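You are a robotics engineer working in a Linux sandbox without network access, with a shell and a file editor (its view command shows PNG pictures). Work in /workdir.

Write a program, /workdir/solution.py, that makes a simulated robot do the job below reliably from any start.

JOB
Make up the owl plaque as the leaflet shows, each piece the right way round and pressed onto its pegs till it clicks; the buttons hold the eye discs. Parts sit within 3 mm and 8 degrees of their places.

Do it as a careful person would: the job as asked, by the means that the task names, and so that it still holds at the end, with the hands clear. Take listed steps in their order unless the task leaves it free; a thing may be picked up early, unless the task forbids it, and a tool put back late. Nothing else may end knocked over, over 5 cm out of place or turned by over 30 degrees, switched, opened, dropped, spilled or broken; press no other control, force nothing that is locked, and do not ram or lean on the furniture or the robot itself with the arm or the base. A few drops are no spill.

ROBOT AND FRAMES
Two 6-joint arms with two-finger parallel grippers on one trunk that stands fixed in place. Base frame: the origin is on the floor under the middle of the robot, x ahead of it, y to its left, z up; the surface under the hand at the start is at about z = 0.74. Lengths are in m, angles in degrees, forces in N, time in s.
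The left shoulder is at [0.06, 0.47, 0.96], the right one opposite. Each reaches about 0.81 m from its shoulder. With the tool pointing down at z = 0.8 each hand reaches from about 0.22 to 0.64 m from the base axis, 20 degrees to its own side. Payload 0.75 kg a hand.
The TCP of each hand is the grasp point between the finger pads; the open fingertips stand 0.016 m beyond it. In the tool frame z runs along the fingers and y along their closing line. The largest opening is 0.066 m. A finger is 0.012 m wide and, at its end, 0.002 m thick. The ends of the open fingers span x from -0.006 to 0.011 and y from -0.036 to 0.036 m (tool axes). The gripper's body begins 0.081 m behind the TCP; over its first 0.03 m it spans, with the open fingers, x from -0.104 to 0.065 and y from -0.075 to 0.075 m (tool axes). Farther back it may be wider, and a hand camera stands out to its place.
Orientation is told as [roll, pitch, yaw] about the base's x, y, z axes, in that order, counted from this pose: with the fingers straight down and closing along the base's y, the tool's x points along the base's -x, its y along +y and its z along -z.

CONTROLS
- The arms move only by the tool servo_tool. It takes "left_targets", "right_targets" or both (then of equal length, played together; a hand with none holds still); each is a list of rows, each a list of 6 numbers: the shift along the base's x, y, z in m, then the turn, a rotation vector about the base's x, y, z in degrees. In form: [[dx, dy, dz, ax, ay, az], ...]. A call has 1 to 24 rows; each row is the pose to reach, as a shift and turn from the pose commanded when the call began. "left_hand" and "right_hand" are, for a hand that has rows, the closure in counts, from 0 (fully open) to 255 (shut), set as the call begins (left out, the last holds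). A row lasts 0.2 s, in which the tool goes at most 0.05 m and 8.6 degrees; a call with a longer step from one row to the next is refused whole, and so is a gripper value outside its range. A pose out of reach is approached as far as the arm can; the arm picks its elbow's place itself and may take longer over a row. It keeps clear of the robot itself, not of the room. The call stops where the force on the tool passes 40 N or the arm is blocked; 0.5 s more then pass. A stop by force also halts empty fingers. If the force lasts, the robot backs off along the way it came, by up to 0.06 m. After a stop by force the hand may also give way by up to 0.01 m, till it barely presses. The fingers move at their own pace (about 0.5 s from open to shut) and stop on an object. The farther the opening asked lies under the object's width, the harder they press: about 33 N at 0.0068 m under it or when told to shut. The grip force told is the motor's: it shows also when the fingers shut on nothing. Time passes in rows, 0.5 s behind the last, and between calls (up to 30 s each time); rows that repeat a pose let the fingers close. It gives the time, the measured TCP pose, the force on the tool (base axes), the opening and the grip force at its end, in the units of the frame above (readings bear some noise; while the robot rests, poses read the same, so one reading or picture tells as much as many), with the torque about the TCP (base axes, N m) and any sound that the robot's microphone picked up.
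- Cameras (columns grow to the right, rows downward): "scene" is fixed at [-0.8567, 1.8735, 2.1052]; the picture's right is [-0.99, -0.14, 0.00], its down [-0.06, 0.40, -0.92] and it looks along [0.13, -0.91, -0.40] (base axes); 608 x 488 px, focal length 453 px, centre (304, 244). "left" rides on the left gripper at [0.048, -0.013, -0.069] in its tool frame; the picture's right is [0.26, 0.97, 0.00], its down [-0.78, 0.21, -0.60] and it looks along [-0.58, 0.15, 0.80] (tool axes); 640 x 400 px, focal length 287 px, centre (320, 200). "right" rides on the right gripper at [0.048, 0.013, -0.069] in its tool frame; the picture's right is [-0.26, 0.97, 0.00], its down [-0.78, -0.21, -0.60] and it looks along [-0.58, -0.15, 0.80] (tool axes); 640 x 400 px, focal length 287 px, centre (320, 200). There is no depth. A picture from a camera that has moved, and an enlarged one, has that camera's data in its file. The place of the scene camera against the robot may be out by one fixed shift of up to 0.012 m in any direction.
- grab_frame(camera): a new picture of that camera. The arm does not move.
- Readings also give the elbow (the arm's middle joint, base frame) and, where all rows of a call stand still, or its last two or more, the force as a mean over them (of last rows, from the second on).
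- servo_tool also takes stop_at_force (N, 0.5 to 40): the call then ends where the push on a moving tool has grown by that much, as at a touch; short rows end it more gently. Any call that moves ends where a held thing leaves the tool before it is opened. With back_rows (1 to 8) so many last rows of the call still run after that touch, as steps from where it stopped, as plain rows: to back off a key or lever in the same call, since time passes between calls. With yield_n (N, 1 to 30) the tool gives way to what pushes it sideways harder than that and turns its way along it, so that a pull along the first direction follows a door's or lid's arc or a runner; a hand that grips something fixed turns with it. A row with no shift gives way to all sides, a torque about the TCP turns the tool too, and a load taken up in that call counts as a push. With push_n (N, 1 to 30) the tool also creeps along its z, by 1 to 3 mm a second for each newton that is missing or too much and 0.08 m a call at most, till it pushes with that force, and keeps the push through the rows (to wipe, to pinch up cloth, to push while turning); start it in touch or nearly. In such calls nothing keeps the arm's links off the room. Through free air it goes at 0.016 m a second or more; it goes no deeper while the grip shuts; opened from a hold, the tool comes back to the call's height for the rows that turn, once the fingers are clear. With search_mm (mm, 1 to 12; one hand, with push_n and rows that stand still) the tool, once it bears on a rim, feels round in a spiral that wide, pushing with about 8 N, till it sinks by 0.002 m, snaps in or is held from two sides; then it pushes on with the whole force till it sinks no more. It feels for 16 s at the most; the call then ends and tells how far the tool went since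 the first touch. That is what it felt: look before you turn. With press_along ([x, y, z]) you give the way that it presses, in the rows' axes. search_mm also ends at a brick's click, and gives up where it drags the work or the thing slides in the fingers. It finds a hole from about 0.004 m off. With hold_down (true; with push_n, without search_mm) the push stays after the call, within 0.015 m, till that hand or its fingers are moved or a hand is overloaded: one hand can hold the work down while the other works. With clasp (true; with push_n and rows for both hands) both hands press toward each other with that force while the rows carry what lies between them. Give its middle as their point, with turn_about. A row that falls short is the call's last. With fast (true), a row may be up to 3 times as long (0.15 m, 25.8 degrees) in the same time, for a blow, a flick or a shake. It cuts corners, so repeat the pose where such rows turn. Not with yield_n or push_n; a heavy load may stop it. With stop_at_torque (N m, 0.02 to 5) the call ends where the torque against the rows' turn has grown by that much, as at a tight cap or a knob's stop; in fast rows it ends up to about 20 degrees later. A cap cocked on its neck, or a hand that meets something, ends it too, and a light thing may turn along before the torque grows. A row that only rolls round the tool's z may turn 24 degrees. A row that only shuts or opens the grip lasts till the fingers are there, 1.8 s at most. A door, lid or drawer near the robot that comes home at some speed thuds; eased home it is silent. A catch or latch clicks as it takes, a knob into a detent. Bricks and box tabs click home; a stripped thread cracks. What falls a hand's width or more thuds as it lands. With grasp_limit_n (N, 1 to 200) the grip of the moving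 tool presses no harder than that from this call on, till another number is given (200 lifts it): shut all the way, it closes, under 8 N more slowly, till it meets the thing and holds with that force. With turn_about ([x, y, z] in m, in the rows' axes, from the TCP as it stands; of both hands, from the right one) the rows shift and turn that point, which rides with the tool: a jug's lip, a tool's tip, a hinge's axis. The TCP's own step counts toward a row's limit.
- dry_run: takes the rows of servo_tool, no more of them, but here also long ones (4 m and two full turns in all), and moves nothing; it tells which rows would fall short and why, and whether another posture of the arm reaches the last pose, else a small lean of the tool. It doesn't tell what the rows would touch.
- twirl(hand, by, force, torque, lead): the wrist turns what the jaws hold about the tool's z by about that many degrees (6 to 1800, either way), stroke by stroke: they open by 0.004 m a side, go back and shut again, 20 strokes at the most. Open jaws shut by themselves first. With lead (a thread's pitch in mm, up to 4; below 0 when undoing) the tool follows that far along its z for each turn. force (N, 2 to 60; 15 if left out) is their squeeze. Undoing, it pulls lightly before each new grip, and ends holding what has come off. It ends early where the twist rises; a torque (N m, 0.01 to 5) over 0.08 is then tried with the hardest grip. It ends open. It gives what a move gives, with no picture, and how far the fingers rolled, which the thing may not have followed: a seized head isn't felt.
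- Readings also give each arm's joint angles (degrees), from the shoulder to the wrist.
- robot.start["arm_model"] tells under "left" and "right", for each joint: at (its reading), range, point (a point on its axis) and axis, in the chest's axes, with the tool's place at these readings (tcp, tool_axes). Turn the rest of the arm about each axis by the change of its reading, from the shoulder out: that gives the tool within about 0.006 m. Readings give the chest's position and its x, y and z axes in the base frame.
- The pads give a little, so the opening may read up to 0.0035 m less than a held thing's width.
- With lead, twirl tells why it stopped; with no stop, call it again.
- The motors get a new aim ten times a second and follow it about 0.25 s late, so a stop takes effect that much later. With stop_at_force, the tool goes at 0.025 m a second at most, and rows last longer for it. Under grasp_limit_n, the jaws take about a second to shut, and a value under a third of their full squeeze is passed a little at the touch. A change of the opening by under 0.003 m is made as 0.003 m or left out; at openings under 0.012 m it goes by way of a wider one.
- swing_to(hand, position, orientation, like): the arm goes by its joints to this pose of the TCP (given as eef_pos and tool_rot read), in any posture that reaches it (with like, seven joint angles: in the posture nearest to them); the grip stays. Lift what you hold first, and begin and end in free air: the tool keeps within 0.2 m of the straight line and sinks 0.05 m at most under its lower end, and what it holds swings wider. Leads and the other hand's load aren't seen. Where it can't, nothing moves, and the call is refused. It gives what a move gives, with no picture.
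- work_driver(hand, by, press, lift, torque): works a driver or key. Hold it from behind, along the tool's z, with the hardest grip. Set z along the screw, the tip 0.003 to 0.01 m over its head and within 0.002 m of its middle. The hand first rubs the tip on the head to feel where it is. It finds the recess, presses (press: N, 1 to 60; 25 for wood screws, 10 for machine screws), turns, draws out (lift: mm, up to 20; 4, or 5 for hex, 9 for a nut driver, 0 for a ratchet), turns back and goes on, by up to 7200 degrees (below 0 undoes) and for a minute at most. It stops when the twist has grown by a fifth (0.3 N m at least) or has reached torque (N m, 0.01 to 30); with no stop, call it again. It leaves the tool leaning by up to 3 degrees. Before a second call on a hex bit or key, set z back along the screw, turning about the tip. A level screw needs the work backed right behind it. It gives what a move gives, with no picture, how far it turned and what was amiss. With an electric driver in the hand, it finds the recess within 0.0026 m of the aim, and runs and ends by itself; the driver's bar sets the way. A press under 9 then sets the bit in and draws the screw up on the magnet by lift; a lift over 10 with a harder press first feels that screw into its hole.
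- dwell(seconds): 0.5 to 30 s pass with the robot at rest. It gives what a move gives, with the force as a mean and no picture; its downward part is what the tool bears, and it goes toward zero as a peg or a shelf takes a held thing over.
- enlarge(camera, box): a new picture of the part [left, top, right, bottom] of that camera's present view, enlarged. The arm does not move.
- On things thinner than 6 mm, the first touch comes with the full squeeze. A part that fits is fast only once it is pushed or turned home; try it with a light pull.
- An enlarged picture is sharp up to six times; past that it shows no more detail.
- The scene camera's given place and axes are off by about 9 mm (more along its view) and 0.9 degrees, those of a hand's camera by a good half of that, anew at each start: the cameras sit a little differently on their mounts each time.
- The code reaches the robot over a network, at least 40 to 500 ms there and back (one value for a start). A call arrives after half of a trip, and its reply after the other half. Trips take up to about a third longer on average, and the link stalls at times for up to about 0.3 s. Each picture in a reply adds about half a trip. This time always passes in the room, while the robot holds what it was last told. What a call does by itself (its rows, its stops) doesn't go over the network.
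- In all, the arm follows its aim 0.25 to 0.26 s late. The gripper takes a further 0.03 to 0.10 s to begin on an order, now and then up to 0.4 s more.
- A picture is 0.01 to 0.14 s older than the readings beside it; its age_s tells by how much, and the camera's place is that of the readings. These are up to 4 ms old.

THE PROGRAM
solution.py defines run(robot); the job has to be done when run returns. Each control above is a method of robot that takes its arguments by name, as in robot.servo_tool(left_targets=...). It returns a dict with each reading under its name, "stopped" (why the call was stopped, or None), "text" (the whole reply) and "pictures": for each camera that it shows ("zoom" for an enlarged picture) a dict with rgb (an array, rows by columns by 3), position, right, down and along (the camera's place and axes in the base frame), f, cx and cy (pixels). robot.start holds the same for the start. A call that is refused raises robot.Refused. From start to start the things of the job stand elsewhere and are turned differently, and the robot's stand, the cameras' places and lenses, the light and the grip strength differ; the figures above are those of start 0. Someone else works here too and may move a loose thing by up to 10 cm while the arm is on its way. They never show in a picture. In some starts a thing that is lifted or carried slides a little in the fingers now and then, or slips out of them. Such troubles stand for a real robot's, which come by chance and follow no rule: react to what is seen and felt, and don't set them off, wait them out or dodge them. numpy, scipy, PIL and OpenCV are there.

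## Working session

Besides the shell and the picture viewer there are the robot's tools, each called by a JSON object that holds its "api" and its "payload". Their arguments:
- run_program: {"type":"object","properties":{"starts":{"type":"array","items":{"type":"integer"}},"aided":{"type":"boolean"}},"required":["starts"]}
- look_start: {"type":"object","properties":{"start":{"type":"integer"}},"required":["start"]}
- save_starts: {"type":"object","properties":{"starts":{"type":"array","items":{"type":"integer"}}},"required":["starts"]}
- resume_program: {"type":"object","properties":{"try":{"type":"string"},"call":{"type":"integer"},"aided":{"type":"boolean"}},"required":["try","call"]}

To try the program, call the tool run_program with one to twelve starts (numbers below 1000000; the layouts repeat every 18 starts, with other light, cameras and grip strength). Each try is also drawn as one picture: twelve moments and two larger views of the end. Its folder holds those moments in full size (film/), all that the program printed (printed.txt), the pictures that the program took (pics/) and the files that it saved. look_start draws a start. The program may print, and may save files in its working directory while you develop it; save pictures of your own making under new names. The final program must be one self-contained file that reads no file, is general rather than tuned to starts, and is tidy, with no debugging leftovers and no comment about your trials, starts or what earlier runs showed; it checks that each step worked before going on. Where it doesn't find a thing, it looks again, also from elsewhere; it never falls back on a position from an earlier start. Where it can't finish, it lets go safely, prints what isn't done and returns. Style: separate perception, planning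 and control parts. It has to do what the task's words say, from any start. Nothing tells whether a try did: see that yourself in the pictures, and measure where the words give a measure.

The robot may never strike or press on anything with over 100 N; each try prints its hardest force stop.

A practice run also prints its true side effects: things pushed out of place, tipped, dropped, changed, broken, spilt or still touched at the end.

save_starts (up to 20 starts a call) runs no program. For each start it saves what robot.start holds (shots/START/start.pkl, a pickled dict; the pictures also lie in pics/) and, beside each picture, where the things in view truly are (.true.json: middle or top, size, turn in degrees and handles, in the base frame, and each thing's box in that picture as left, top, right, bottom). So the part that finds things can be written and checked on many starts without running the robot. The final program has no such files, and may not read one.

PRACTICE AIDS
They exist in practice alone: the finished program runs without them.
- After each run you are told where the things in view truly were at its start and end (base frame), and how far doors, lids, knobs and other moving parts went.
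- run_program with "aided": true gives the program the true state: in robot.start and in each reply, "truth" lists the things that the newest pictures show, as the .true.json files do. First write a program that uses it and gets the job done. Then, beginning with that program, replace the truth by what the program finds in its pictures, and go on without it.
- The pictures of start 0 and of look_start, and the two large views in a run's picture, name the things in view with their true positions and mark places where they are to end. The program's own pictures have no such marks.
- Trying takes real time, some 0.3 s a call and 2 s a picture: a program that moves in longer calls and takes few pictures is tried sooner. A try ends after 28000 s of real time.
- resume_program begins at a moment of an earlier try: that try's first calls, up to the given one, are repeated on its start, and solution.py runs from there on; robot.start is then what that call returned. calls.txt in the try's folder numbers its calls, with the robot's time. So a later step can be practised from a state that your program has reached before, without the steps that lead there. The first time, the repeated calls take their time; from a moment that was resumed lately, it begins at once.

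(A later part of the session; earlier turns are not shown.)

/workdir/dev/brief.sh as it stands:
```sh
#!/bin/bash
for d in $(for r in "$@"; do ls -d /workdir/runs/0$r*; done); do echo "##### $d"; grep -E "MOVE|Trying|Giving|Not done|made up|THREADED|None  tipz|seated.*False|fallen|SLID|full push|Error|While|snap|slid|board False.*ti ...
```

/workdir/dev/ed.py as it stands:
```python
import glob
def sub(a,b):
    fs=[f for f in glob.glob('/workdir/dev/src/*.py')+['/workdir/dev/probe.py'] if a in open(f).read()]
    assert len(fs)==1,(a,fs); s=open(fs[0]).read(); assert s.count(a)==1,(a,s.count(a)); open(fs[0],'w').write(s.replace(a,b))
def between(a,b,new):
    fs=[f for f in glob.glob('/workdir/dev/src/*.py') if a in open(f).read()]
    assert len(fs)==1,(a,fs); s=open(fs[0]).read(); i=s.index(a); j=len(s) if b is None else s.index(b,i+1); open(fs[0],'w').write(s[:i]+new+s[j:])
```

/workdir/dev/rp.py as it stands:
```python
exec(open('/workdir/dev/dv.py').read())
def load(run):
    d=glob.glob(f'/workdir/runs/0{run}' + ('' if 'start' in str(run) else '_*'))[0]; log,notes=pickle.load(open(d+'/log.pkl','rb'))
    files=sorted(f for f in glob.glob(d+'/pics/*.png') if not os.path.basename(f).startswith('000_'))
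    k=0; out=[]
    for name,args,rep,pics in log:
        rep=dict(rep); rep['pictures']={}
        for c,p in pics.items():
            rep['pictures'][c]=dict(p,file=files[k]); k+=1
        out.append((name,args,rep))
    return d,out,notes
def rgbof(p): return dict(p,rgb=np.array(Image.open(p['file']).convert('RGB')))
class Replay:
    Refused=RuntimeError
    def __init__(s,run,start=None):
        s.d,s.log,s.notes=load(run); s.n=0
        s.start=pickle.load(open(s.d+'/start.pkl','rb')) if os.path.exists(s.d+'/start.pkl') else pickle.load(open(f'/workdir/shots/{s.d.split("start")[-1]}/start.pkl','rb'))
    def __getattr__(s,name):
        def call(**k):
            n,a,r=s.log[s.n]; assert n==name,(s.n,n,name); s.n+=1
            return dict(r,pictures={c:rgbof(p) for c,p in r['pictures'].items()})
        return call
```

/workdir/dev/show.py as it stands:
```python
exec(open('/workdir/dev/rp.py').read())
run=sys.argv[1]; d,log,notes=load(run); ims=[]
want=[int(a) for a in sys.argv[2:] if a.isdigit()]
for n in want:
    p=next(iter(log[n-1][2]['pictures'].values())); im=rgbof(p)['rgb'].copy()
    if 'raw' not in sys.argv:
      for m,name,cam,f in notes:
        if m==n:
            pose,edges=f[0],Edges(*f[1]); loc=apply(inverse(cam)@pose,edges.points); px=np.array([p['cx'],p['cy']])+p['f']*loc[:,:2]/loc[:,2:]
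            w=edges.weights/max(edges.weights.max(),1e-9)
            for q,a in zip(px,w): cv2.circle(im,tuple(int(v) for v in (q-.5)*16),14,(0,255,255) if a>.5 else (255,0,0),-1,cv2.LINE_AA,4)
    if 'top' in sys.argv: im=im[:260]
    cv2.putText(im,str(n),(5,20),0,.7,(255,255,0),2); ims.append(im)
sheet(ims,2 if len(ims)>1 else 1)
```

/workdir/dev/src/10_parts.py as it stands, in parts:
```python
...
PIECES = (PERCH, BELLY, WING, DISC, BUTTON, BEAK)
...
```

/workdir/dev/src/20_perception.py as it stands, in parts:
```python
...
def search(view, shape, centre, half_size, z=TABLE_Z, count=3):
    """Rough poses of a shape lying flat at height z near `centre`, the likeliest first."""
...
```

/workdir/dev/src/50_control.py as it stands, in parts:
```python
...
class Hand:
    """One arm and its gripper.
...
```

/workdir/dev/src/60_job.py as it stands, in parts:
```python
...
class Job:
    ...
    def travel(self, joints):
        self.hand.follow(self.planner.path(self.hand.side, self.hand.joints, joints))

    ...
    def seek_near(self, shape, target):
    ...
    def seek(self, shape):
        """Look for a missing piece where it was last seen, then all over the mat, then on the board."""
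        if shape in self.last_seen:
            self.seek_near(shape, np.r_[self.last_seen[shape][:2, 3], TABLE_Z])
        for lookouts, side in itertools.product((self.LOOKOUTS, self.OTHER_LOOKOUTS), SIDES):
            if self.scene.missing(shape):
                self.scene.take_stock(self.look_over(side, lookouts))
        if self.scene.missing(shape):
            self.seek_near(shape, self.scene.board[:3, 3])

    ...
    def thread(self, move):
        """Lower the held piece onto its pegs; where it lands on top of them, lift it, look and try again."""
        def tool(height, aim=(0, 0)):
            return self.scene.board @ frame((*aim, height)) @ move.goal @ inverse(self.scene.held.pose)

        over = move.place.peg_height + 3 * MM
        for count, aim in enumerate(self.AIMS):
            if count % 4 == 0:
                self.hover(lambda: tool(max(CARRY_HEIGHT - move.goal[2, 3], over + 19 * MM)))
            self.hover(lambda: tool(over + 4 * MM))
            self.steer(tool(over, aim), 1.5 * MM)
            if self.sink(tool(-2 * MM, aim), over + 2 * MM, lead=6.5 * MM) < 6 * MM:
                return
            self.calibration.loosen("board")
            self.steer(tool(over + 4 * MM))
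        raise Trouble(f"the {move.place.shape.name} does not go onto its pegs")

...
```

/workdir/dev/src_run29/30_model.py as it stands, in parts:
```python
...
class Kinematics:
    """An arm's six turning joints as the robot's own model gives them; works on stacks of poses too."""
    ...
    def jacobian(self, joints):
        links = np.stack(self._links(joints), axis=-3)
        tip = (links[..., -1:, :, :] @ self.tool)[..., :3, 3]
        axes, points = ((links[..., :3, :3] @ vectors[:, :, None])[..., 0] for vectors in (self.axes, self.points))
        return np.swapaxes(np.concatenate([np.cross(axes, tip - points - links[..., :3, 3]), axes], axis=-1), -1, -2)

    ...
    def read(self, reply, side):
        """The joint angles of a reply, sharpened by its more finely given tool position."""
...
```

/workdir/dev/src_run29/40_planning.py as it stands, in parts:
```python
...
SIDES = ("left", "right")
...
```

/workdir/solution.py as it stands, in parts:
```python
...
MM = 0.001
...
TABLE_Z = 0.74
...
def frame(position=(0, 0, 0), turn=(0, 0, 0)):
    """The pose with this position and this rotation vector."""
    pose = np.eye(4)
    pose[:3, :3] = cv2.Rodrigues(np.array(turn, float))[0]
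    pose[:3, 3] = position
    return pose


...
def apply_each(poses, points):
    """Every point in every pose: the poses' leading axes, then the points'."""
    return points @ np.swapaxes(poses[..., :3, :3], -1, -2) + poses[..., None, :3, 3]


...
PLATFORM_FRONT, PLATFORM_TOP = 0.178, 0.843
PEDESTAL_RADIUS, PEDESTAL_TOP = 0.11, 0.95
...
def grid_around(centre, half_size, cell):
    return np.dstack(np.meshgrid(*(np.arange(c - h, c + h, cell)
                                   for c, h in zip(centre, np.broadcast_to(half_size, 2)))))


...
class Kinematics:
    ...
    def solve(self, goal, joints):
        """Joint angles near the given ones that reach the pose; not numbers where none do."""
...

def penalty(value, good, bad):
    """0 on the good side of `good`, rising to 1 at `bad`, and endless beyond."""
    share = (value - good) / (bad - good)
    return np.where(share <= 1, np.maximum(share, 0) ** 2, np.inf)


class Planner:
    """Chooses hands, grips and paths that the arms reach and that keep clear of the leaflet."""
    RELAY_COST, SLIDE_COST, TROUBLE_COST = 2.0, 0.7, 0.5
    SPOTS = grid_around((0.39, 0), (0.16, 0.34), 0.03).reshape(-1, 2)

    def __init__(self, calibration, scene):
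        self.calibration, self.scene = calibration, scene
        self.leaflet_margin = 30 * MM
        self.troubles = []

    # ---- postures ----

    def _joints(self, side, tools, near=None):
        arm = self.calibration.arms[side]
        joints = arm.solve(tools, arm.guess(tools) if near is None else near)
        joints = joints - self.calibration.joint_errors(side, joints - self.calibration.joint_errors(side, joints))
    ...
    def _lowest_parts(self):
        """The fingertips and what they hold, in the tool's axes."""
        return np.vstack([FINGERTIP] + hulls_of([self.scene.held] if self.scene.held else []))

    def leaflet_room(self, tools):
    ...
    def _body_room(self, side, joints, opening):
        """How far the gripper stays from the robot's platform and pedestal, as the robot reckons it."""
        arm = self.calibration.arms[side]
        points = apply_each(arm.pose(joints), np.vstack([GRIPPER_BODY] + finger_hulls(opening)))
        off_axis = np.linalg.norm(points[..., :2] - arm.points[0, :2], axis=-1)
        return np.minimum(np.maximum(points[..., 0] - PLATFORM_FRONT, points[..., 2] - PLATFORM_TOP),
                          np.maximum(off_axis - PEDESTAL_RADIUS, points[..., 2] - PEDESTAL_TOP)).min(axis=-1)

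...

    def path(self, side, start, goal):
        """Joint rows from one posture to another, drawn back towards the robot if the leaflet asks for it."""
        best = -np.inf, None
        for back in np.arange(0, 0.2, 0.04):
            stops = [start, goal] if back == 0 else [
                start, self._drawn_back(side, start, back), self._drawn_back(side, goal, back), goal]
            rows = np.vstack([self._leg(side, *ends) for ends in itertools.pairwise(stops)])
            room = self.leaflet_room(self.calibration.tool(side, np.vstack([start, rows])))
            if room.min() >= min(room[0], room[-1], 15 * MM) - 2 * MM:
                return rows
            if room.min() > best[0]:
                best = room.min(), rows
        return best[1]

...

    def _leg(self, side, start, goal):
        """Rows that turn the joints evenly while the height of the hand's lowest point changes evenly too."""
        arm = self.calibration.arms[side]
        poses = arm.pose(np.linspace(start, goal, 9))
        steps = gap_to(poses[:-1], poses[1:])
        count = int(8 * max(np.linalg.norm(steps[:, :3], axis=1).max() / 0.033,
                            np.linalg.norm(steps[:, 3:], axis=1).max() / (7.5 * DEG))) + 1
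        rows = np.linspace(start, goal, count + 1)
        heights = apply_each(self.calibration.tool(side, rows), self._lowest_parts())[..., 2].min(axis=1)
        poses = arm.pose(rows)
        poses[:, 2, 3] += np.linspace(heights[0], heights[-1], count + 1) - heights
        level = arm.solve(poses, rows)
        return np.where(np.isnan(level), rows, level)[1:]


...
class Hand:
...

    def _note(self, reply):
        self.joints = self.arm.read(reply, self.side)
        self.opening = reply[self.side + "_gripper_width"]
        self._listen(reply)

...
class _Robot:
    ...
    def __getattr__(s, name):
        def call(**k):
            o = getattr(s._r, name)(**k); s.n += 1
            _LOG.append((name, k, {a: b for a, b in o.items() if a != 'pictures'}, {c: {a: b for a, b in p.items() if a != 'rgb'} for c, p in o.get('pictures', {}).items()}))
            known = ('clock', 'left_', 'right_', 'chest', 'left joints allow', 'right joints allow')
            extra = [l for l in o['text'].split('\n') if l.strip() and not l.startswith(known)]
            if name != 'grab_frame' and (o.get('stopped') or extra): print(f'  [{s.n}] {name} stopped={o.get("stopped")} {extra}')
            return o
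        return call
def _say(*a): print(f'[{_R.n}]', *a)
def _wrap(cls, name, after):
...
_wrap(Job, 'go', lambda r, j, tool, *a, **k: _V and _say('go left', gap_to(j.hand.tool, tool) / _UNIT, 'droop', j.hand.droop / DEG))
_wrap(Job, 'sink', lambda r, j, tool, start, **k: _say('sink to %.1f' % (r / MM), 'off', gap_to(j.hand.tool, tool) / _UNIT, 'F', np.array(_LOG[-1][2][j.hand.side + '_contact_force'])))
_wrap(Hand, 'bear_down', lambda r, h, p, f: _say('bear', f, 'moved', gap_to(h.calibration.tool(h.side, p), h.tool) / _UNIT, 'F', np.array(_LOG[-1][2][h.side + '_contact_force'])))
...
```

View /tmp/v/a.png

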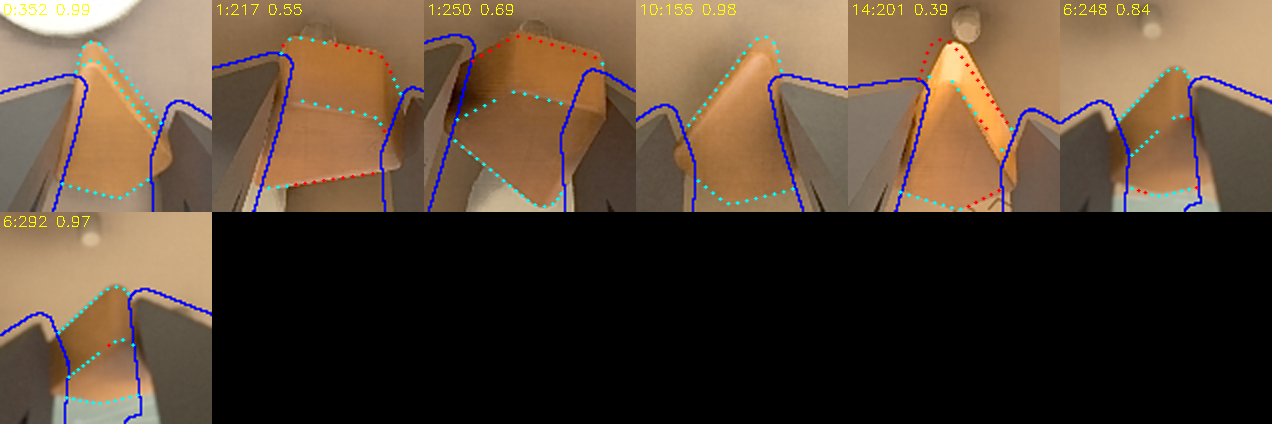

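```bash
cd /workdir; cat > /tmp/t26.py <<'EOF'
exec(open('/workdir/dev/rp.py').read())
import re
rows=[]
for d in sorted(glob.glob('/workdir/runs/029_start*')):
    log=pickle.load(open(d+'/log.pkl','rb'))[0]; start=pickle.load(open(d+'/start.pkl','rb'))
    arms={s:Kinematics(start,s) for s in SIDES}; shape=side=None; thr=False; L=open(d+'/printed.txt').read().split('\n')
    for i,l in enumerate(L):
        m=re.search(r'MOVE (.*) (left|right) tilt (\S+)',l)
        if m: shape,side,tilt=m.groups(); thr='RELAY' not in l; k=0
        if 'THREADED' in l or 'Trying' in l: thr=False
        m=re.match(r'\[(\d+)\] sink to (\S+)',l)
        if m and thr:
            n=int(m[1]); r=log[n-1][2]; q=arms[side].read(r,side); c=np.sum(arms[side].jacobian(q)[2]**2/Hand.STIFFNESS); k+=1
            rows.append((shape,d[-7:],float(tilt),1/c,float(m[2]),r[side+'_contact_force'][2],k))
k=np.array([r[3] for r in rows]); h=np.array([r[4] for r in rows]); F=np.array([r[5] for r in rows])
for lo,hi in ((0,800),(800,1100),(1100,1400),(1400,1800),(1800,2300),(2300,5000)):
    m=(k>lo)&(k<=hi); f=m&(h>=6)
    if m.sum(): print(lo,hi,m.sum(),'success %.2f'%np.mean(h[m]<6),'F fail',np.percentile(F[f],[10,50,90]) if f.sum() else '')
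for s in PIECES:
    m=np.array([r[0]==s.name for r in rows]); first=m&np.array([r[6]==1 for r in rows]); print(s.name,m.sum(),'success %.2f'%np.mean(h[m]<6),'first %.2f'%np.mean(h[first]<6),'max pecks',max(r[6] for r in rows if r[0]==s.name),np.sort(h[m&(h<7.5)]))
EOF
python /tmp/t26.py
```

```text
0 800 128 success 0.42 F fail [ 6.06  9.65 12.47]
800 1100 63 success 0.52 F fail [ 8.9 11.9 14.3]
1100 1400 15 success 0.67 F fail [15.4 16.7 19. ]
1400 1800 6 success 0.67 F fail [17.92 18.8  19.68]
perch 13 success 0.85 first 0.91 max pecks 3 [2.5 2.7 2.8 2.9 2.9 3.1 3.3 3.4 3.6 3.6 5. ]
belly 18 success 0.61 first 0.73 max pecks 5 [2.9 3.1 3.1 3.2 3.3 3.3 3.3 3.4 3.8 3.9 3.9]
wing 39 success 0.56 first 0.64 max pecks 5 [2.1 2.1 2.3 2.5 2.5 2.5 2.6 2.6 2.7 2.7 2.7 2.8 2.8 2.9 2.9 2.9 3.  3.1 3.2 3.2 3.6 3.6 7.4]
eye disc 29 success 0.76 first 0.77 max pecks 4 [1.8 1.9 2.  2.2 2.2 2.3 2.4 2.5 2.5 2.7 2.7 2.7 2.7 2.7 2.8 2.8 2.8 2.9 3.  3.2 3.3 5.4]
eye button 46 success 0.48 first 0.55 max pecks 5 [1.6 1.6 1.6 2.1 2.2 2.3 2.7 2.9 3.1 3.1 3.1 3.1 3.2 3.3 3.3 3.4 3.5 3.5 3.7 3.7 3.9 3.9 7.1 7.1 7.4]
beak 67 success 0.19 first 0.40 max pecks 16 [2.1 3.1 3.3 3.4 3.8 3.8 4.  4.  4.1 4.3 4.3 4.3 5.3 6.2 6.2 6.5 6.6 6.7 6.7 6.8 7.  7.1 7.2 7.3 7.4]
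```

```bash
cd /workdir; awk '/stock/{p=1} /MOVE perch/{p=0} p' runs/029_start0/printed.txt | cut -c1-130 | head -30; grep -h "board True" runs/029_start7/printed.txt | awk '{x=substr($4,2);y=$5; if (NR>1 && (x-px)^2+(y-py)^2>0.004^2) print prev"\n"$0"\n--"; px=x;py=y;prev=$0}'
```

```text
[38] stock [('eye button', '(0.4347 -0.3393 0.7400 yaw 0.0 tilt 0.0)'), ('eye button', '(0.3311 -0.1114 0.7400 yaw 0.0 tilt 0.0)')
[39] grip 0.02 -> 0.0198 0.0
[41] board True (0.2917 0.0228 0.7400 yaw -8.9 tilt 0.0) seen 0.45 agr 0.98 tipz 59.3
[43] board True (0.2918 0.0227 0.7400 yaw -8.9 tilt 0.0) seen 0.41 agr 0.97 tipz 26.3
[46] grip 0 -> 0.005 32.8
[48] grip 0.019 -> 0.0189 0.1
[51] board True (0.3606 0.0227 0.7400 yaw -8.4 tilt 0.0) seen 0.53 agr 0.99 tipz 141.3
[54] board True (0.3605 0.0223 0.7400 yaw -8.6 tilt 0.0) seen 0.52 agr 0.97 tipz 85.8
[57] board True (0.3600 0.0226 0.7400 yaw -8.6 tilt 0.0) seen 0.50 agr 1.00 tipz 102.2
[59] board True (0.2692 0.0236 0.7400 yaw -9.5 tilt 0.0) seen 0.36 agr 0.97 tipz 61.6
[59] SLID BOARD 0.07 -0.022669196135851444
Trying again: neither arm can take the perch to its place.
[60] grip 0.0259 -> 0.026 0.1
[63] grip 0.02 -> 0.0198 0.0
[65] board True (0.2686 0.0244 0.7400 yaw -9.6 tilt 0.0) seen 0.46 agr 0.98 tipz 60.7
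[67] board True (0.2683 0.0245 0.7400 yaw -9.6 tilt 0.0) seen 0.42 agr 0.98 tipz 28.0
[70] grip 0 -> 0.0047 33.0
[72] grip 0.019 -> 0.0192 0.1
[75] board True (0.3630 0.0263 0.7400 yaw -8.9 tilt 0.0) seen 0.54 agr 0.99 tipz 142.5
[78] board True (0.3629 0.0262 0.7400 yaw -9.0 tilt 0.0) seen 0.52 agr 0.97 tipz 85.2
[81] board True (0.3626 0.0263 0.7400 yaw -9.0 tilt 0.0) seen 0.50 agr 0.99 tipz 100.8
[83] board True (0.3624 0.0261 0.7400 yaw -9.0 tilt 0.0) seen 0.41 agr 0.98 tipz 61.9
[83] SLID BOARD 0.09266919613585145 0.07143853859518984
[189] stock [('eye button', '(0.4347 -0.3393 0.7400 yaw 0.0 tilt 0.0)'), ('eye button', '(0.3311 -0.1114 0.7400 yaw 0.0 tilt 0.0)'
[192] board True (0.2998 0.0244 0.7400 yaw -8.2 tilt 0.0) seen 0.29 agr 1.00 tipz 240.7
[194] board False (0.2998 0.0244 0.7400 yaw -8.2 tilt 0.0)  tipz 220.7
[196] board True (0.2992 0.0237 0.7400 yaw -8.3 tilt 0.0) seen 0.60 agr 1.00 tipz 264.0
[196] stock [('eye button', '(0.4347 -0.3393 0.7400 yaw 0.0 tilt 0.0)'), ('eye button', '(0.3311 -0.1114 0.7400 yaw 0.0 tilt 0.0)'
[199] board True (0.2964 0.0300 0.7400 yaw -7.8 tilt 0.0) seen 0.07 agr 0.98 tipz 192.2
[201] board True (0.2992 0.0274 0.7400 yaw -8.2 tilt 0.0) seen 0.33 agr 0.98 tipz 160.8
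[31] board True (0.3678 -0.0715 0.7400 yaw 4.1 tilt 0.0) seen 0.51 agr 0.98 tipz 60.3
[49] board True (0.3850 -0.1272 0.7400 yaw 3.7 tilt 0.0) seen 0.30 agr 1.00 tipz 99.0
--
```

```bash
cd /workdir; python - <<'EOF'
exec(open('/workdir/dev/ed.py').read())
between('''    def path(self, side, start, goal):''','''    def _leg(''','''    def path(self, side, start, goal, opening):
        """Joint rows from one posture to another, by a detour if the leaflet or the robot's body asks for one."""
        best = np.inf, None
        for detour in self.DETOURS:
            stops = [self._aside(side, end, *detour) for end in (start, goal)] if detour.any() else []
            rows = np.vstack([self._leg(side, *ends) for ends in itertools.pairwise([start, *stops, goal])])
            shortfall = self._shortfall(side, np.vstack([start, rows]), opening)
            if shortfall < 2 * MM:
                return rows
            if shortfall < best[0]:
                best = shortfall, rows
        return best[1]

    def _shortfall(self, side, rows, opening):
        """How much nearer than at its ends a path brings the hand or its load to the leaflet or the robot."""
        tools = self.calibration.tool(side, rows)
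        rooms = np.array([self.leaflet_room(tools), self._body_room(side, rows, opening),
                          off_platform(apply_each(tools, self._lowest_parts())).min(axis=-1)])
        return np.max(rooms[:, [0, -1]].min(axis=1, initial=15 * MM) - rooms.min(axis=1))

    def _aside(self, side, joints, ahead, up):
        arm = self.calibration.arms[side]
        pose = arm.pose(joints)
        moved = arm.solve(frame((max(ahead, min(0.27 - pose[0, 3], 0)), 0, up)) @ pose, joints)
        return np.where(np.isnan(moved), joints, moved)

''')
sub('''        return np.minimum(np.maximum(points[..., 0] - PLATFORM_FRONT, points[..., 2] - PLATFORM_TOP),
                          np.maximum(off_axis - PEDESTAL_RADIUS, points[..., 2] - PEDESTAL_TOP)).min(axis=-1)''',
'''        off_pedestal = np.maximum(off_axis - PEDESTAL_RADIUS, points[..., 2] - PEDESTAL_TOP)
        return np.minimum(off_platform(points), off_pedestal).min(axis=-1)''')
sub('''def penalty(value, good, bad):''','''def off_platform(points):
    return np.maximum(points[..., 0] - PLATFORM_FRONT, points[..., 2] - PLATFORM_TOP)


def penalty(value, good, bad):''')
sub('''    SPOTS = grid_around((0.39, 0), (0.16, 0.34), 0.03).reshape(-1, 2)
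''','''    SPOTS = grid_around((0.39, 0), (0.16, 0.34), 0.03).reshape(-1, 2)
    # How far ahead and up a path may leave the direct way, in the order of preference.
    DETOURS = np.array([(0, 0), (20, 0), (-40, 13), (45, 0), (70, 0), (-80, 27), (-120, 40), (0, 45), (45, 45),
                        (-160, 53), (0, 90)]) * MM
''')
sub('''"""Chooses hands, grips and paths that the arms reach and that keep clear of the leaflet."""''','''"""Chooses hands, grips and paths that the arms reach and that keep clear of the leaflet and the robot."""''')
sub("self.planner.path(self.hand.side, self.hand.joints, joints))","self.planner.path(self.hand.side, self.hand.joints, joints, self.hand.opening))")
sub('''            self.seek_near(shape, np.r_[self.last_seen[shape][:2, 3], TABLE_Z])''','''            self.seek_near(shape, np.r_[self.last_seen.pop(shape)[:2, 3], TABLE_Z])''')
sub('''    def _note(self, reply):''','''    def give(self, force):
        """How far the tool yields to this upward force."""
        return force * np.sum(self.arm.jacobian(self.joints)[2] ** 2 / self.STIFFNESS)

    def _note(self, reply):''')
sub('''over + 2 * MM, lead=6.5 * MM) < 6 * MM:''','''over + 2 * MM, np.clip(self.hand.give(6), 3.5 * MM, 6.5 * MM)) < 6 * MM:''')
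sub("lambda r, j, tool, start, **k: _say('sink","lambda r, j, tool, start, *a, **k: _say('sink")
# quiet logging: everything to log.txt, only the essentials to the console
sub("def _say(*a): print(f'[{_R.n}]', *a)","_F = open('log.txt', 'w'); _print = print\ndef print(*a, quiet=False):\n    _print(*a, file=_F, flush=True)\n    if not quiet: _print(*a)\ndef _say(*a): print(f'[{_R.n}]', *a, quiet=True)")
sub("""{extra}')""","""{extra}', quiet=True)""")
EOF
sed -i 's/printed.txt/log.txt/' dev/brief.sh; grep -n "give(6)" dev/src/60_job.py; dev/mk.sh dev/x5.py; grep -n "open('log" solution.py
```

```text
232:            if self.sink(tool(-2 * MM, aim), over + 2 * MM, np.clip(self.hand.give(6), 3.5 * MM, 6.5 * MM)) < 6 * MM:
1777:_F = open('log.txt', 'w'); _print = print
1814:    _pk.dump((_LOG, [(n, a, c, tuple(f._replace(edges=tuple(f.edges)))) for n, a, c, f in _NOTES]), open('log.pkl', 'wb'))
```

{"api": "run_program", "payload": {"starts": [15,3,4,12,13,16,17]}}

```text
start 15: the program ran to its end; ended at 723 s after 502 calls; force stops 0; side effects: none; picture: runs/030_start15/film.png
truly, at the start (base frame, m): owl back board middle [0.303, -0.156, 0.753], turned -82.0 degrees; eye disc middle [0.295, 0.139, 0.745], turned 108.0 degrees; eye disc middle [0.372, -0.326, 0.745], turned -37.0 degrees; owl belly middle [0.404, 0.023, 0.745], turned -168.0 degrees; owl beak middle [0.563, 0.084, 0.745], turned 93.0 degrees; owl wing middle [0.285, 0.041, 0.745], turned -79.0 degrees; owl wing middle [0.388, -0.459, 0.745], turned 89.0 degrees; eye button middle [0.375, -0.394, 0.745], turned -40.0 degrees; owl leaflet middle [0.61, -0.19, 0.873], turned -86.0 degrees
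truly, at the end (base frame, m): owl back board middle [0.316, -0.197, 0.753], turned -83.0 degrees; eye disc middle [0.366, -0.159, 0.754], turned 96.0 degrees; eye disc middle [0.374, -0.221, 0.754], turned -27.0 degrees; owl belly middle [0.278, -0.202, 0.755], turned -83.0 degrees; owl beak middle [0.334, -0.195, 0.755], turned -84.0 degrees; owl wing middle [0.293, -0.252, 0.755], turned -83.0 degrees; owl wing middle [0.28, -0.15, 0.755], turned -83.0 degrees; eye button middle [0.374, -0.221, 0.765], turned -29.0 degrees; eye button middle [0.366, -0.159, 0.765], turned 52.0 degrees; ribbon reel middle [0.338, 0.435, 0.749], turned -110.0 degrees; pink mailer right back ear middle [0.305, 0.554, 0.741], turned to 0.0 degrees (shut 90.0, open 0.0); pink mailer right outer wall middle [0.216, 0.545, 0.741], turned to -0.0 degrees (shut 90.0, open 0.0); pink mailer right lid wing middle [0.396, 0.565, 0.741], turned to 0.0 degrees (shut 90.0, open 0.0); pink mailer back wall middle [0.306, 0.67, 0.741], turned to -0.0 degrees (shut 90.0, open 0.0); pink mailer middle [0.216, 0.67, 0.741], turned -90.0 degrees; pink mailer front wall middle [0.125, 0.67, 0.741], turned to 0.0 degrees (shut 90.0, open 0.0)
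truly, parts that move: pink mailer right inner wall turns from 90 (shut) to 0 (open) degrees: 0 at the start, 0 to 0 on the way, 0 at the end; pink mailer right back ear turns from 90 (shut) to 0 (open) degrees: 0 at the start, 0 to 0 on the way, 0 at the end; pink mailer right outer wall turns from 90 (shut) to 0 (open) degrees: -0 at the start, -0 to -0 on the way, -0 at the end; pink mailer right lid wing turns from 90 (shut) to 0 (open) degrees: 0 at the start, 0 to 0 on the way, 0 at the end; pink mailer back wall turns from 90 (shut) to 0 (open) degrees: -0 at the start, -0 to -0 on the way, -0 at the end; pink mailer right wall top turns from 90 (shut) to 0 (open) degrees: 0 at the start, 0 to 0 on the way, 0 at the end; pink mailer lid turns from 90 (shut) to 0 (open) degrees: -0 at the start, -0 to -0 on the way, -0 at the end; pink mailer front wall turns from 90 (shut) to 0 (open) degrees: 0 at the start, 0 to 0 on the way, 0 at the end
The owl plaque is made up.

start 3: the program ran to its end; ended at 2244 s after 2527 calls; force stops 0; side effects: none; picture: runs/030_start3/film.png
truly, at the start (base frame, m): owl back board middle [0.38, 0.012, 0.753], turned -90.0 degrees; eye disc middle [0.347, 0.258, 0.745], turned -118.0 degrees; eye disc middle [0.292, -0.271, 0.745], turned 53.0 degrees; owl perch middle [0.375, -0.178, 0.745], turned 29.0 degrees; owl belly middle [0.377, 0.163, 0.745], turned -141.0 degrees; owl beak middle [0.505, 0.134, 0.745], turned -177.0 degrees; owl wing middle [0.456, 0.287, 0.745], turned 118.0 degrees; owl wing middle [0.504, -0.301, 0.745], turned 28.0 degrees; eye button middle [0.538, -0.136, 0.745], turned -1.0 degrees; eye button middle [0.531, -0.032, 0.745], turned -179.0 degrees
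truly, at the end (base frame, m): owl back board middle [0.47, -0.086, 0.753], turned -104.0 degrees; eye disc middle [0.347, 0.258, 0.745], turned -118.0 degrees; eye disc middle [0.292, -0.271, 0.745], turned 53.0 degrees; owl perch middle [0.375, -0.062, 0.755], turned 76.0 degrees; owl belly middle [0.433, -0.076, 0.755], turned -104.0 degrees; owl beak middle [0.488, -0.09, 0.755], turned -104.0 degrees; owl wing middle [0.295, -0.098, 0.745], turned 31.0 degrees; owl wing middle [0.428, -0.128, 0.755], turned -104.0 degrees; eye button middle [0.567, -0.139, 0.745], turned 7.0 degrees; eye button middle [0.577, -0.089, 0.745], turned -164.0 degrees; bead box middle [0.238, 0.535, 0.749], turned -82.0 degrees; ribbon reel middle [0.388, 0.585, 0.749], turned -110.0 degrees; pink mailer right inner wall middle [0.266, 0.626, 0.741], turned to 0.0 degrees (shut 90.0, open 0.0); pink mailer right wall top middle [0.266, 0.66, 0.741], turned to 0.0 degrees (shut 90.0, open 0.0); pink mailer right outer wall middle [0.266, 0.695, 0.741], turned to -0.0 degrees (shut 90.0, open 0.0); pink mailer right front ear middle [0.176, 0.704, 0.741], turned to -0.0 degrees (shut 90.0, open 0.0)
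truly, parts that move: pink mailer right inner wall turns from 90 (shut) to 0 (open) degrees: 0 at the start, 0 to 0 on the way, 0 at the end; pink mailer right wall top turns from 90 (shut) to 0 (open) degrees: 0 at the start, 0 to 0 on the way, 0 at the end; pink mailer right outer wall turns from 90 (shut) to 0 (open) degrees: -0 at the start, -0 to -0 on the way, -0 at the end; pink mailer right front ear turns from 90 (shut) to 0 (open) degrees: -0 at the start, -0 to -0 on the way, -0 at the end
Trying again: the left arm was stopped: stopped in row 12 (left hand): the held thing left the tool; the commanded pose is now the measured one.
Trying again: the wing does not go onto its pegs.
Trying again: the wing does not go onto its pegs.
Trying again: the wing does not go onto its pegs.
Trying again: the wing does not go onto its pegs.
Trying again: the wing does not go onto its pegs.
Trying again: the wing does not go onto its pegs.
Trying again: the wing does not go onto its pegs.
Trying again: the wing does not go onto its pegs.
Trying again: the wing does not go onto its pegs.
Trying again: the wing does not go onto its pegs.
Trying again: the wing does not go onto its pegs.
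Giving up: too many tries have failed.
Not done: wing, eye disc, eye disc, eye button, eye button.

start 4: the program ran to its end; ended at 1173 s after 838 calls; force stops 0; side effects: none; picture: runs/030_start4/film.png
truly, at the start (base frame, m): owl back board middle [0.399, 0.045, 0.753], turned -101.0 degrees; eye disc middle [0.567, -0.091, 0.745], turned -1.0 degrees; eye disc middle [0.483, -0.145, 0.745], turned -6.0 degrees; owl perch middle [0.649, -0.251, 0.745], turned 24.0 degrees; owl belly middle [0.351, 0.193, 0.745], turned 77.0 degrees; owl beak middle [0.544, 0.228, 0.745], turned -170.0 degrees; owl wing middle [0.455, 0.222, 0.745], turned 5.0 degrees; owl wing middle [0.422, -0.183, 0.745], turned -7.0 degrees; eye button middle [0.301, -0.277, 0.745], turned -48.0 degrees; eye button middle [0.527, -0.223, 0.745], turned -40.0 degrees; owl leaflet middle [0.719, 0.068, 0.873], turned -94.0 degrees
truly, at the end (base frame, m): owl back board middle [0.432, 0.043, 0.753], turned -103.0 degrees; eye disc middle [0.478, 0.001, 0.754], turned 47.0 degrees; eye disc middle [0.492, 0.061, 0.754], turned 40.0 degrees; owl perch middle [0.336, 0.066, 0.755], turned 77.0 degrees; owl belly middle [0.395, 0.052, 0.755], turned -103.0 degrees; owl beak middle [0.45, 0.039, 0.755], turned -104.0 degrees; owl wing middle [0.414, 0.1, 0.755], turned -103.0 degrees; owl wing middle [0.391, 0.001, 0.755], turned -103.0 degrees; eye button middle [0.492, 0.061, 0.765], turned -4.0 degrees; bead box middle [0.288, 0.535, 0.749], turned -82.0 degrees; pink mailer right inner wall middle [0.316, 0.626, 0.741], turned to 0.0 degrees (shut 90.0, open 0.0); ribbon reel middle [0.438, 0.585, 0.749], turned -110.0 degrees; pink mailer right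 wall top middle [0.316, 0.66, 0.741], turned to 0.0 degrees (shut 90.0, open 0.0); pink mailer right outer wall middle [0.316, 0.695, 0.741], turned to -0.0 degrees (shut 90.0, open 0.0); pink mailer right front ear middle [0.226, 0.704, 0.741], turned to -0.0 degrees (shut 90.0, open 0.0); pink mailer right back ear middle [0.405, 0.704, 0.741], turned to 0.0 degrees (shut 90.0, open 0.0)
truly, parts that move: pink mailer right inner wall turns from 90 (shut) to 0 (open) degrees: 0 at the start, 0 to 0 on the way, 0 at the end; pink mailer right wall top turns from 90 (shut) to 0 (open) degrees: 0 at the start, 0 to 0 on the way, 0 at the end; pink mailer right outer wall turns from 90 (shut) to 0 (open) degrees: -0 at the start, -0 to -0 on the way, -0 at the end; pink mailer right front ear turns from 90 (shut) to 0 (open) degrees: -0 at the start, -0 to -0 on the way, -0 at the end; pink mailer right back ear turns from 90 (shut) to 0 (open) degrees: 0 at the start, 0 to 0 on the way, 0 at the end; pink mailer right lid wing turns from 90 (shut) to 0 (open) degrees: 0 at the start, 0 to 0 on the way, 0 at the end
Trying again: the wing does not go onto its pegs.
The owl plaque is made up.

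start 12: the program ran to its end; ended at 884 s after 607 calls; force stops 0; side effects: none; picture: runs/030_start12/film.png
truly, at the start (base frame, m): owl back board middle [0.361, -0.096, 0.753], turned -81.0 degrees; eye disc middle [0.452, 0.059, 0.745], turned 95.0 degrees; eye disc middle [0.45, -0.242, 0.745], turned -56.0 degrees; owl perch middle [0.28, -0.373, 0.745], turned 72.0 degrees; owl belly middle [0.349, 0.12, 0.745], turned 129.0 degrees; owl beak middle [0.508, 0.044, 0.745], turned 12.0 degrees; owl wing middle [0.485, 0.199, 0.745], turned -33.0 degrees; owl wing middle [0.492, -0.357, 0.745], turned -148.0 degrees; eye button middle [0.37, -0.358, 0.745], turned -14.0 degrees; eye button middle [0.528, -0.079, 0.745], turned 15.0 degrees; owl leaflet middle [0.668, -0.077, 0.873], turned -91.0 degrees
truly, at the end (base frame, m): owl back board middle [0.37, -0.094, 0.753], turned -81.0 degrees; eye disc middle [0.419, -0.054, 0.754], turned 126.0 degrees; eye disc middle [0.429, -0.115, 0.754], turned -64.0 degrees; owl perch middle [0.273, -0.11, 0.755], turned 99.0 degrees; owl belly middle [0.332, -0.1, 0.755], turned -81.0 degrees; owl beak middle [0.388, -0.091, 0.755], turned -81.0 degrees; owl wing middle [0.331, -0.048, 0.755], turned -81.0 degrees; owl wing middle [0.348, -0.149, 0.755], turned -81.0 degrees; eye button middle [0.429, -0.115, 0.765], turned 7.0 degrees; eye button middle [0.419, -0.054, 0.765], turned 141.0 degrees; bead box middle [0.238, 0.435, 0.749], turned -82.0 degrees; pink mailer right inner wall middle [0.266, 0.526, 0.741], turned to 0.0 degrees (shut 90.0, open 0.0); ribbon reel middle [0.388, 0.485, 0.749], turned -110.0 degrees; pink mailer right wall top middle [0.266, 0.56, 0.741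], turned to 0.0 degrees (shut 90.0, open 0.0); pink mailer right outer wall middle [0.266, 0.595, 0.741], turned to -0.0 degrees (shut 90.0, open 0.0); pink mailer right back ear middle [0.355, 0.604, 0.741], turned to 0.0 degrees (shut 90.0, open 0.0)
truly, parts that move: pink mailer right inner wall turns from 90 (shut) to 0 (open) degrees: 0 at the start, 0 to 0 on the way, 0 at the end; pink mailer right wall top turns from 90 (shut) to 0 (open) degrees: 0 at the start, 0 to 0 on the way, 0 at the end; pink mailer right outer wall turns from 90 (shut) to 0 (open) degrees: -0 at the start, -0 to -0 on the way, -0 at the end; pink mailer right back ear turns from 90 (shut) to 0 (open) degrees: 0 at the start, 0 to 0 on the way, 0 at the end; pink mailer right lid wing turns from 90 (shut) to 0 (open) degrees: 0 at the start, 0 to 0 on the way, 0 at the end
Trying again: the eye button is not at its place.
The owl plaque is made up.

start 13: the program ran to its end; ended at 592 s after 427 calls; force stops 0; side effects: none; picture: runs/030_start13/film.png
truly, at the start (base frame, m): owl back board middle [0.383, -0.112, 0.753], turned 111.0 degrees; eye disc middle [0.442, 0.044, 0.745], turned -113.0 degrees; eye disc middle [0.377, -0.364, 0.745], turned 154.0 degrees; owl perch middle [0.303, -0.41, 0.745], turned 73.0 degrees; owl belly middle [0.27, 0.075, 0.745], turned -61.0 degrees; owl beak middle [0.299, 0.158, 0.745], turned -36.0 degrees; owl wing middle [0.42, 0.136, 0.745], turned -124.0 degrees; owl wing middle [0.469, -0.325, 0.745], turned 8.0 degrees; eye button middle [0.381, -0.451, 0.745], turned -56.0 degrees; owl leaflet middle [0.632, -0.13, 0.873], turned -90.0 degrees
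truly, at the end (base frame, m): owl back board middle [0.388, -0.104, 0.753], turned 110.0 degrees; eye disc middle [0.327, -0.095, 0.754], turned 165.0 degrees; eye disc middle [0.347, -0.152, 0.754], turned 173.0 degrees; owl perch middle [0.48, -0.07, 0.755], turned -70.0 degrees; owl belly middle [0.424, -0.091, 0.755], turned 110.0 degrees; owl beak middle [0.371, -0.111, 0.755], turned 110.0 degrees; owl wing middle [0.399, -0.046, 0.755], turned 110.0 degrees; owl wing middle [0.434, -0.142, 0.755], turned 110.0 degrees; ribbon reel middle [0.338, 0.435, 0.749], turned -110.0 degrees; pink mailer right back ear middle [0.305, 0.554, 0.741], turned to 0.0 degrees (shut 90.0, open 0.0); pink mailer right lid wing middle [0.396, 0.565, 0.741], turned to 0.0 degrees (shut 90.0, open 0.0); pink mailer back wall middle [0.306, 0.67, 0.741], turned to -0.0 degrees (shut 90.0, open 0.0); pink mailer middle [0.216, 0.67, 0.741], turned -90.0 degrees; pink mailer lid middle [0.395, 0.67, 0.741], turned to -0.0 degrees (shut 90.0, open 0.0); pink mailer front wall middle [0.125, 0.67, 0.741], turned to 0.0 degrees (shut 90.0, open 0.0); pink mailer tuck flap middle [0.48, 0.67, 0.741], turned to -0.0 degrees (shut 90.0, open 0.0)
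truly, parts that move: pink mailer right back ear turns from 90 (shut) to 0 (open) degrees: 0 at the start, 0 to 0 on the way, 0 at the end; pink mailer right lid wing turns from 90 (shut) to 0 (open) degrees: 0 at the start, 0 to 0 on the way, 0 at the end; pink mailer back wall turns from 90 (shut) to 0 (open) degrees: -0 at the start, -0 to -0 on the way, -0 at the end; pink mailer lid turns from 90 (shut) to 0 (open) degrees: -0 at the start, -0 to -0 on the way, -0 at the end; pink mailer front wall turns from 90 (shut) to 0 (open) degrees: 0 at the start, 0 to 0 on the way, 0 at the end; pink mailer right inner wall turns from 90 (shut) to 0 (open) degrees: 0 at the start, 0 to 0 on the way, 0 at the end; pink mailer right wall top turns from 90 (shut) to 0 (open) degrees: 0 at the start, 0 to 0 on the way, 0 at the end; pink mailer right outer wall turns from 90 (shut) to 0 (open) degrees: -0 at the start, -0 to -0 on the way, -0 at the end
The owl plaque is made up.

start 16: the program ran to its end; ended at 661 s after 584 calls; force stops 0; side effects: none; picture: runs/030_start16/film.png
truly, at the start (base frame, m): owl back board middle [0.38, -0.067, 0.753], turned 93.0 degrees; eye disc middle [0.269, 0.239, 0.745], turned 151.0 degrees; eye disc middle [0.352, -0.203, 0.745], turned 99.0 degrees; owl belly middle [0.312, 0.103, 0.745], turned -177.0 degrees; owl beak middle [0.397, 0.137, 0.745], turned 97.0 degrees; owl wing middle [0.477, 0.195, 0.745], turned -125.0 degrees; owl wing middle [0.36, -0.404, 0.745], turned 140.0 degrees; eye button middle [0.562, -0.393, 0.745], turned -127.0 degrees; eye button middle [0.471, -0.237, 0.745], turned 114.0 degrees; owl leaflet middle [0.629, -0.101, 0.873], turned -90.0 degrees; ribbon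 reel middle [0.338, 0.485, 0.749], turned -110.0 degrees
truly, at the end (base frame, m): owl back board middle [0.38, -0.061, 0.753], turned 92.0 degrees; eye disc middle [0.325, -0.032, 0.754], turned 125.0 degrees; eye disc middle [0.327, -0.094, 0.754], turned 112.0 degrees; owl perch middle [0.479, -0.058, 0.755], turned -88.0 degrees; owl belly middle [0.419, -0.06, 0.755], turned 92.0 degrees; owl beak middle [0.362, -0.062, 0.755], turned 92.0 degrees; owl wing middle [0.409, -0.009, 0.755], turned 92.0 degrees; owl wing middle [0.412, -0.111, 0.755], turned 92.0 degrees; eye button middle [0.325, -0.032, 0.765], turned 10.0 degrees; eye button middle [0.327, -0.094, 0.765], turned 140.0 degrees; ribbon reel middle [0.338, 0.485, 0.749], turned -110.0 degrees; pink mailer right back ear middle [0.304, 0.604, 0.741], turned to 0.0 degrees (shut 90.0, open 0.0); pink mailer right outer wall middle [0.215, 0.595, 0.741], turned to -0.0 degrees (shut 90.0, open 0.0); pink mailer right lid wing middle [0.395, 0.615, 0.741], turned to 0.0 degrees (shut 90.0, open 0.0); pink mailer right front ear middle [0.126, 0.604, 0.741], turned to -0.0 degrees (shut 90.0, open 0.0); pink mailer back wall middle [0.306, 0.72, 0.741], turned to -0.0 degrees (shut 90.0, open 0.0)
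truly, parts that move: pink mailer right back ear turns from 90 (shut) to 0 (open) degrees: 0 at the start, 0 to 0 on the way, 0 at the end; pink mailer right outer wall turns from 90 (shut) to 0 (open) degrees: -0 at the start, -0 to -0 on the way, -0 at the end; pink mailer right lid wing turns from 90 (shut) to 0 (open) degrees: 0 at the start, 0 to 0 on the way, 0 at the end; pink mailer right front ear turns from 90 (shut) to 0 (open) degrees: -0 at the start, -0 to -0 on the way, -0 at the end; pink mailer back wall turns from 90 (shut) to 0 (open) degrees: -0 at the start, -0 to -0 on the way, -0 at the end; pink mailer right inner wall turns from 90 (shut) to 0 (open) degrees: 0 at the start, 0 to 0 on the way, 0 at the end; pink mailer right wall top turns from 90 (shut) to 0 (open) degrees: 0 at the start, 0 to 0 on the way, 0 at the end; pink mailer lid turns from 90 (shut) to 0 (open) degrees: -0 at the start, -0 to -0 on the way, -0 at the end
The owl plaque is made up.

start 17: the program ran to its end; ended at 846 s after 628 calls; force stops 0; side effects: none; picture: runs/030_start17/film.png
truly, at the start (base frame, m): owl back board middle [0.356, 0.044, 0.753], turned -105.0 degrees; eye disc middle [0.505, -0.315, 0.745], turned 58.0 degrees; owl perch middle [0.423, -0.112, 0.745], turned -14.0 degrees; owl belly middle [0.344, 0.245, 0.745], turned -31.0 degrees; owl beak middle [0.429, 0.311, 0.745], turned -149.0 degrees; owl wing middle [0.531, 0.323, 0.745], turned 124.0 degrees; owl wing middle [0.225, -0.168, 0.745], turned -53.0 degrees; eye button middle [0.259, -0.305, 0.745], turned -14.0 degrees; owl leaflet middle [0.617, -0.034, 0.873], turned -91.0 degrees
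truly, at the end (base frame, m): owl back board middle [0.364, 0.042, 0.753], turned -104.0 degrees; eye disc middle [0.424, 0.059, 0.754], turned 5.0 degrees; eye disc middle [0.409, -0.001, 0.754], turned 103.0 degrees; owl perch middle [0.269, 0.067, 0.755], turned 76.0 degrees; owl belly middle [0.327, 0.052, 0.755], turned -104.0 degrees; owl beak middle [0.382, 0.038, 0.755], turned -105.0 degrees; owl wing middle [0.347, 0.099, 0.755], turned -104.0 degrees; owl wing middle [0.322, 0.0, 0.755], turned -104.0 degrees; eye button middle [0.409, -0.001, 0.765], turned -156.0 degrees; eye button middle [0.425, 0.059, 0.765], turned 95.0 degrees; ribbon reel middle [0.338, 0.585, 0.749], turned -110.0 degrees; pink mailer right inner wall middle [0.215, 0.626, 0.741], turned to 0.0 degrees (shut 90.0, open 0.0); pink mailer right wall top middle [0.215, 0.66, 0.741], turned to 0.0 degrees (shut 90.0, open 0.0); pink mailer right back ear middle [0.304, 0.704, 0.741], turned to 0.0 degrees (shut 90.0, open 0.0); pink mailer right outer wall middle [0.215, 0.695, 0.741], turned to -0.0 degrees (shut 90.0, open 0.0); pink mailer right lid wing middle [0.395, 0.715, 0.741], turned to 0.0 degrees (shut 90.0, open 0.0)
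truly, parts that move: pink mailer right inner wall turns from 90 (shut) to 0 (open) degrees: 0 at the start, 0 to 0 on the way, 0 at the end; pink mailer right wall top turns from 90 (shut) to 0 (open) degrees: 0 at the start, 0 to 0 on the way, 0 at the end; pink mailer right back ear turns from 90 (shut) to 0 (open) degrees: 0 at the start, 0 to 0 on the way, 0 at the end; pink mailer right outer wall turns from 90 (shut) to 0 (open) degrees: -0 at the start, -0 to -0 on the way, -0 at the end; pink mailer right lid wing turns from 90 (shut) to 0 (open) degrees: 0 at the start, 0 to 0 on the way, 0 at the end; pink mailer right front ear turns from 90 (shut) to 0 (open) degrees: -0 at the start, -0 to -0 on the way, -0 at the end; pink mailer back wall turns from 90 (shut) to 0 (open) degrees: -0 at the start, -0 to -0 on the way, -0 at the end; pink mailer lid turns from 90 (shut) to 0 (open) degrees: -0 at the start, -0 to -0 on the way, -0 at the end
Trying again: the beak does not sit in the fingers as it should.
Trying again: the beak does not sit in the fingers as it should.
Trying again: no loose eye button was found.
Trying again: no loose eye button was found.
The owl plaque is made up.
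```

```bash
cd /workdir; grep -n -B8 -A22 "held thing left" runs/030_start3/log.txt | cut -c1-170 | head -60
```

```text
107-[210] bear 16 moved [ 0.02 -0.07 -1.28 -0.07  0.04 -0.1 ] F [-3.  -4.4 18.7]
108-[211] bear 0 moved [ 0.   -0.28 -0.88 -0.13  0.06 -0.1 ] F [-3.9 -5.7  2.5]
109-[212] === MOVE wing left tilt 0 rock 0.0 cost 0.10  clock 290.4
110-[217] grip 0.0412 -> 0.0408 0.0
111-[218] piece wing (0.4577 0.2823 0.7400 yaw -153.2 tilt 0.0) seen 0.93 agr 0.90 tipz 44.1
112-[220] piece wing (0.4577 0.2825 0.7400 yaw -153.2 tilt 0.0) seen 0.95 agr 0.87 tipz 16.3
113-[222] piece wing (0.4578 0.2824 0.7400 yaw -153.1 tilt 0.0) seen 0.97 agr 0.85 tipz 2.2
114-[223] grip 0 -> 0.0262 32.9
115:  [225] servo_tool stopped=stopped in row 12 (left hand): the held thing left the tool; the commanded pose is now the measured one ['stopped in row 12 (left hand): th
116:Trying again: the left arm was stopped: stopped in row 12 (left hand): the held thing left the tool; the commanded pose is now the measured one.
117-[228] grip 0.066 -> 0.066 0.1
118-[230] board True (0.3723 0.0092 0.7400 yaw -1.6 tilt 0.0) seen 0.27 agr 1.00 tipz 141.8
119-[233] board True (0.3721 0.0093 0.7400 yaw -1.5 tilt 0.0) seen 0.07 agr 0.99 tipz 85.9
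120-[236] board True (0.3721 0.0090 0.7400 yaw -1.6 tilt 0.0) seen 0.34 agr 1.00 tipz 101.4
121-[238] board True (0.3720 0.0089 0.7400 yaw -1.6 tilt 0.0) seen 0.09 agr 0.98 tipz 63.2
122-[238] stock [('eye button', '(0.5292 -0.0375 0.7400 yaw -0.0 tilt 0.0)'), ('eye disc', '(0.2852 -0.2721 0.7400 yaw -0.0 tilt 0.0)'), ('eye disc', '(0.3485 0.2557 0.74
123-[238] === MOVE wing left tilt 8 rock 0.0 cost 0.21  clock None
124-[240] grip 0.0412 -> 0.0408 0.0
125-[241] piece wing (0.4476 0.1498 0.7400 yaw -73.7 tilt 0.0) seen 1.00 agr 0.99 tipz 48.2
126-[243] piece wing (0.4475 0.1497 0.7400 yaw -73.7 tilt 0.0) seen 0.98 agr 0.95 tipz 16.1
127-[246] piece wing (0.4476 0.1497 0.7400 yaw -73.6 tilt 0.0) seen 0.97 agr 0.96 tipz 2.4
128-[247] grip 0 -> 0.0262 32.8
129-[250] held True [ 3.2  -0.   -0.07  0.58 -1.07  0.03] 
130-[250] board True (0.3723 0.0085 0.7400 yaw -1.5 tilt 0.0) seen 0.11 agr 0.99 tipz 51.0
131-[252] held True [ 3.93  0.28 -0.28  0.95 -0.23 -0.19] 
132-[252] board True (0.3723 0.0084 0.7400 yaw -1.5 tilt 0.0) seen 0.15 agr 0.98 tipz 28.7
133-[258] sink to 8.8 off [-0.08  0.5  -8.84  0.19 -0.01  0.1 ] F [-2.3  3.5 13.9]
134-[261] held True [ 3.74  0.4  -0.36  1.19  0.17 -0.39] 
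135-[261] board True (0.3724 0.0083 0.7400 yaw -1.5 tilt 0.0) seen 0.17 agr 0.97 tipz 26.4
136-[267] sink to 9.0 off [-0.74  0.61 -9.    0.29  0.27 -0.06] F [-5.8  8.   8.9]
137-[270] held True [ 3.63  0.37 -0.37  1.1   0.22 -0.46] 
138-[270] board True (0.3727 0.0075 0.7400 yaw -1.6 tilt 0.0) seen 0.17 agr 0.99 tipz 25.9
```

```bash
cd /workdir; python dev/show.py 30_start3 222 230 241 250 raw; sed -i "s#d=glob.glob(f'/workdir/runs/0{run}'#d=glob.glob(f'/workdir/runs/0{run}'#" dev/rp.py
```

```text
(no output)
```

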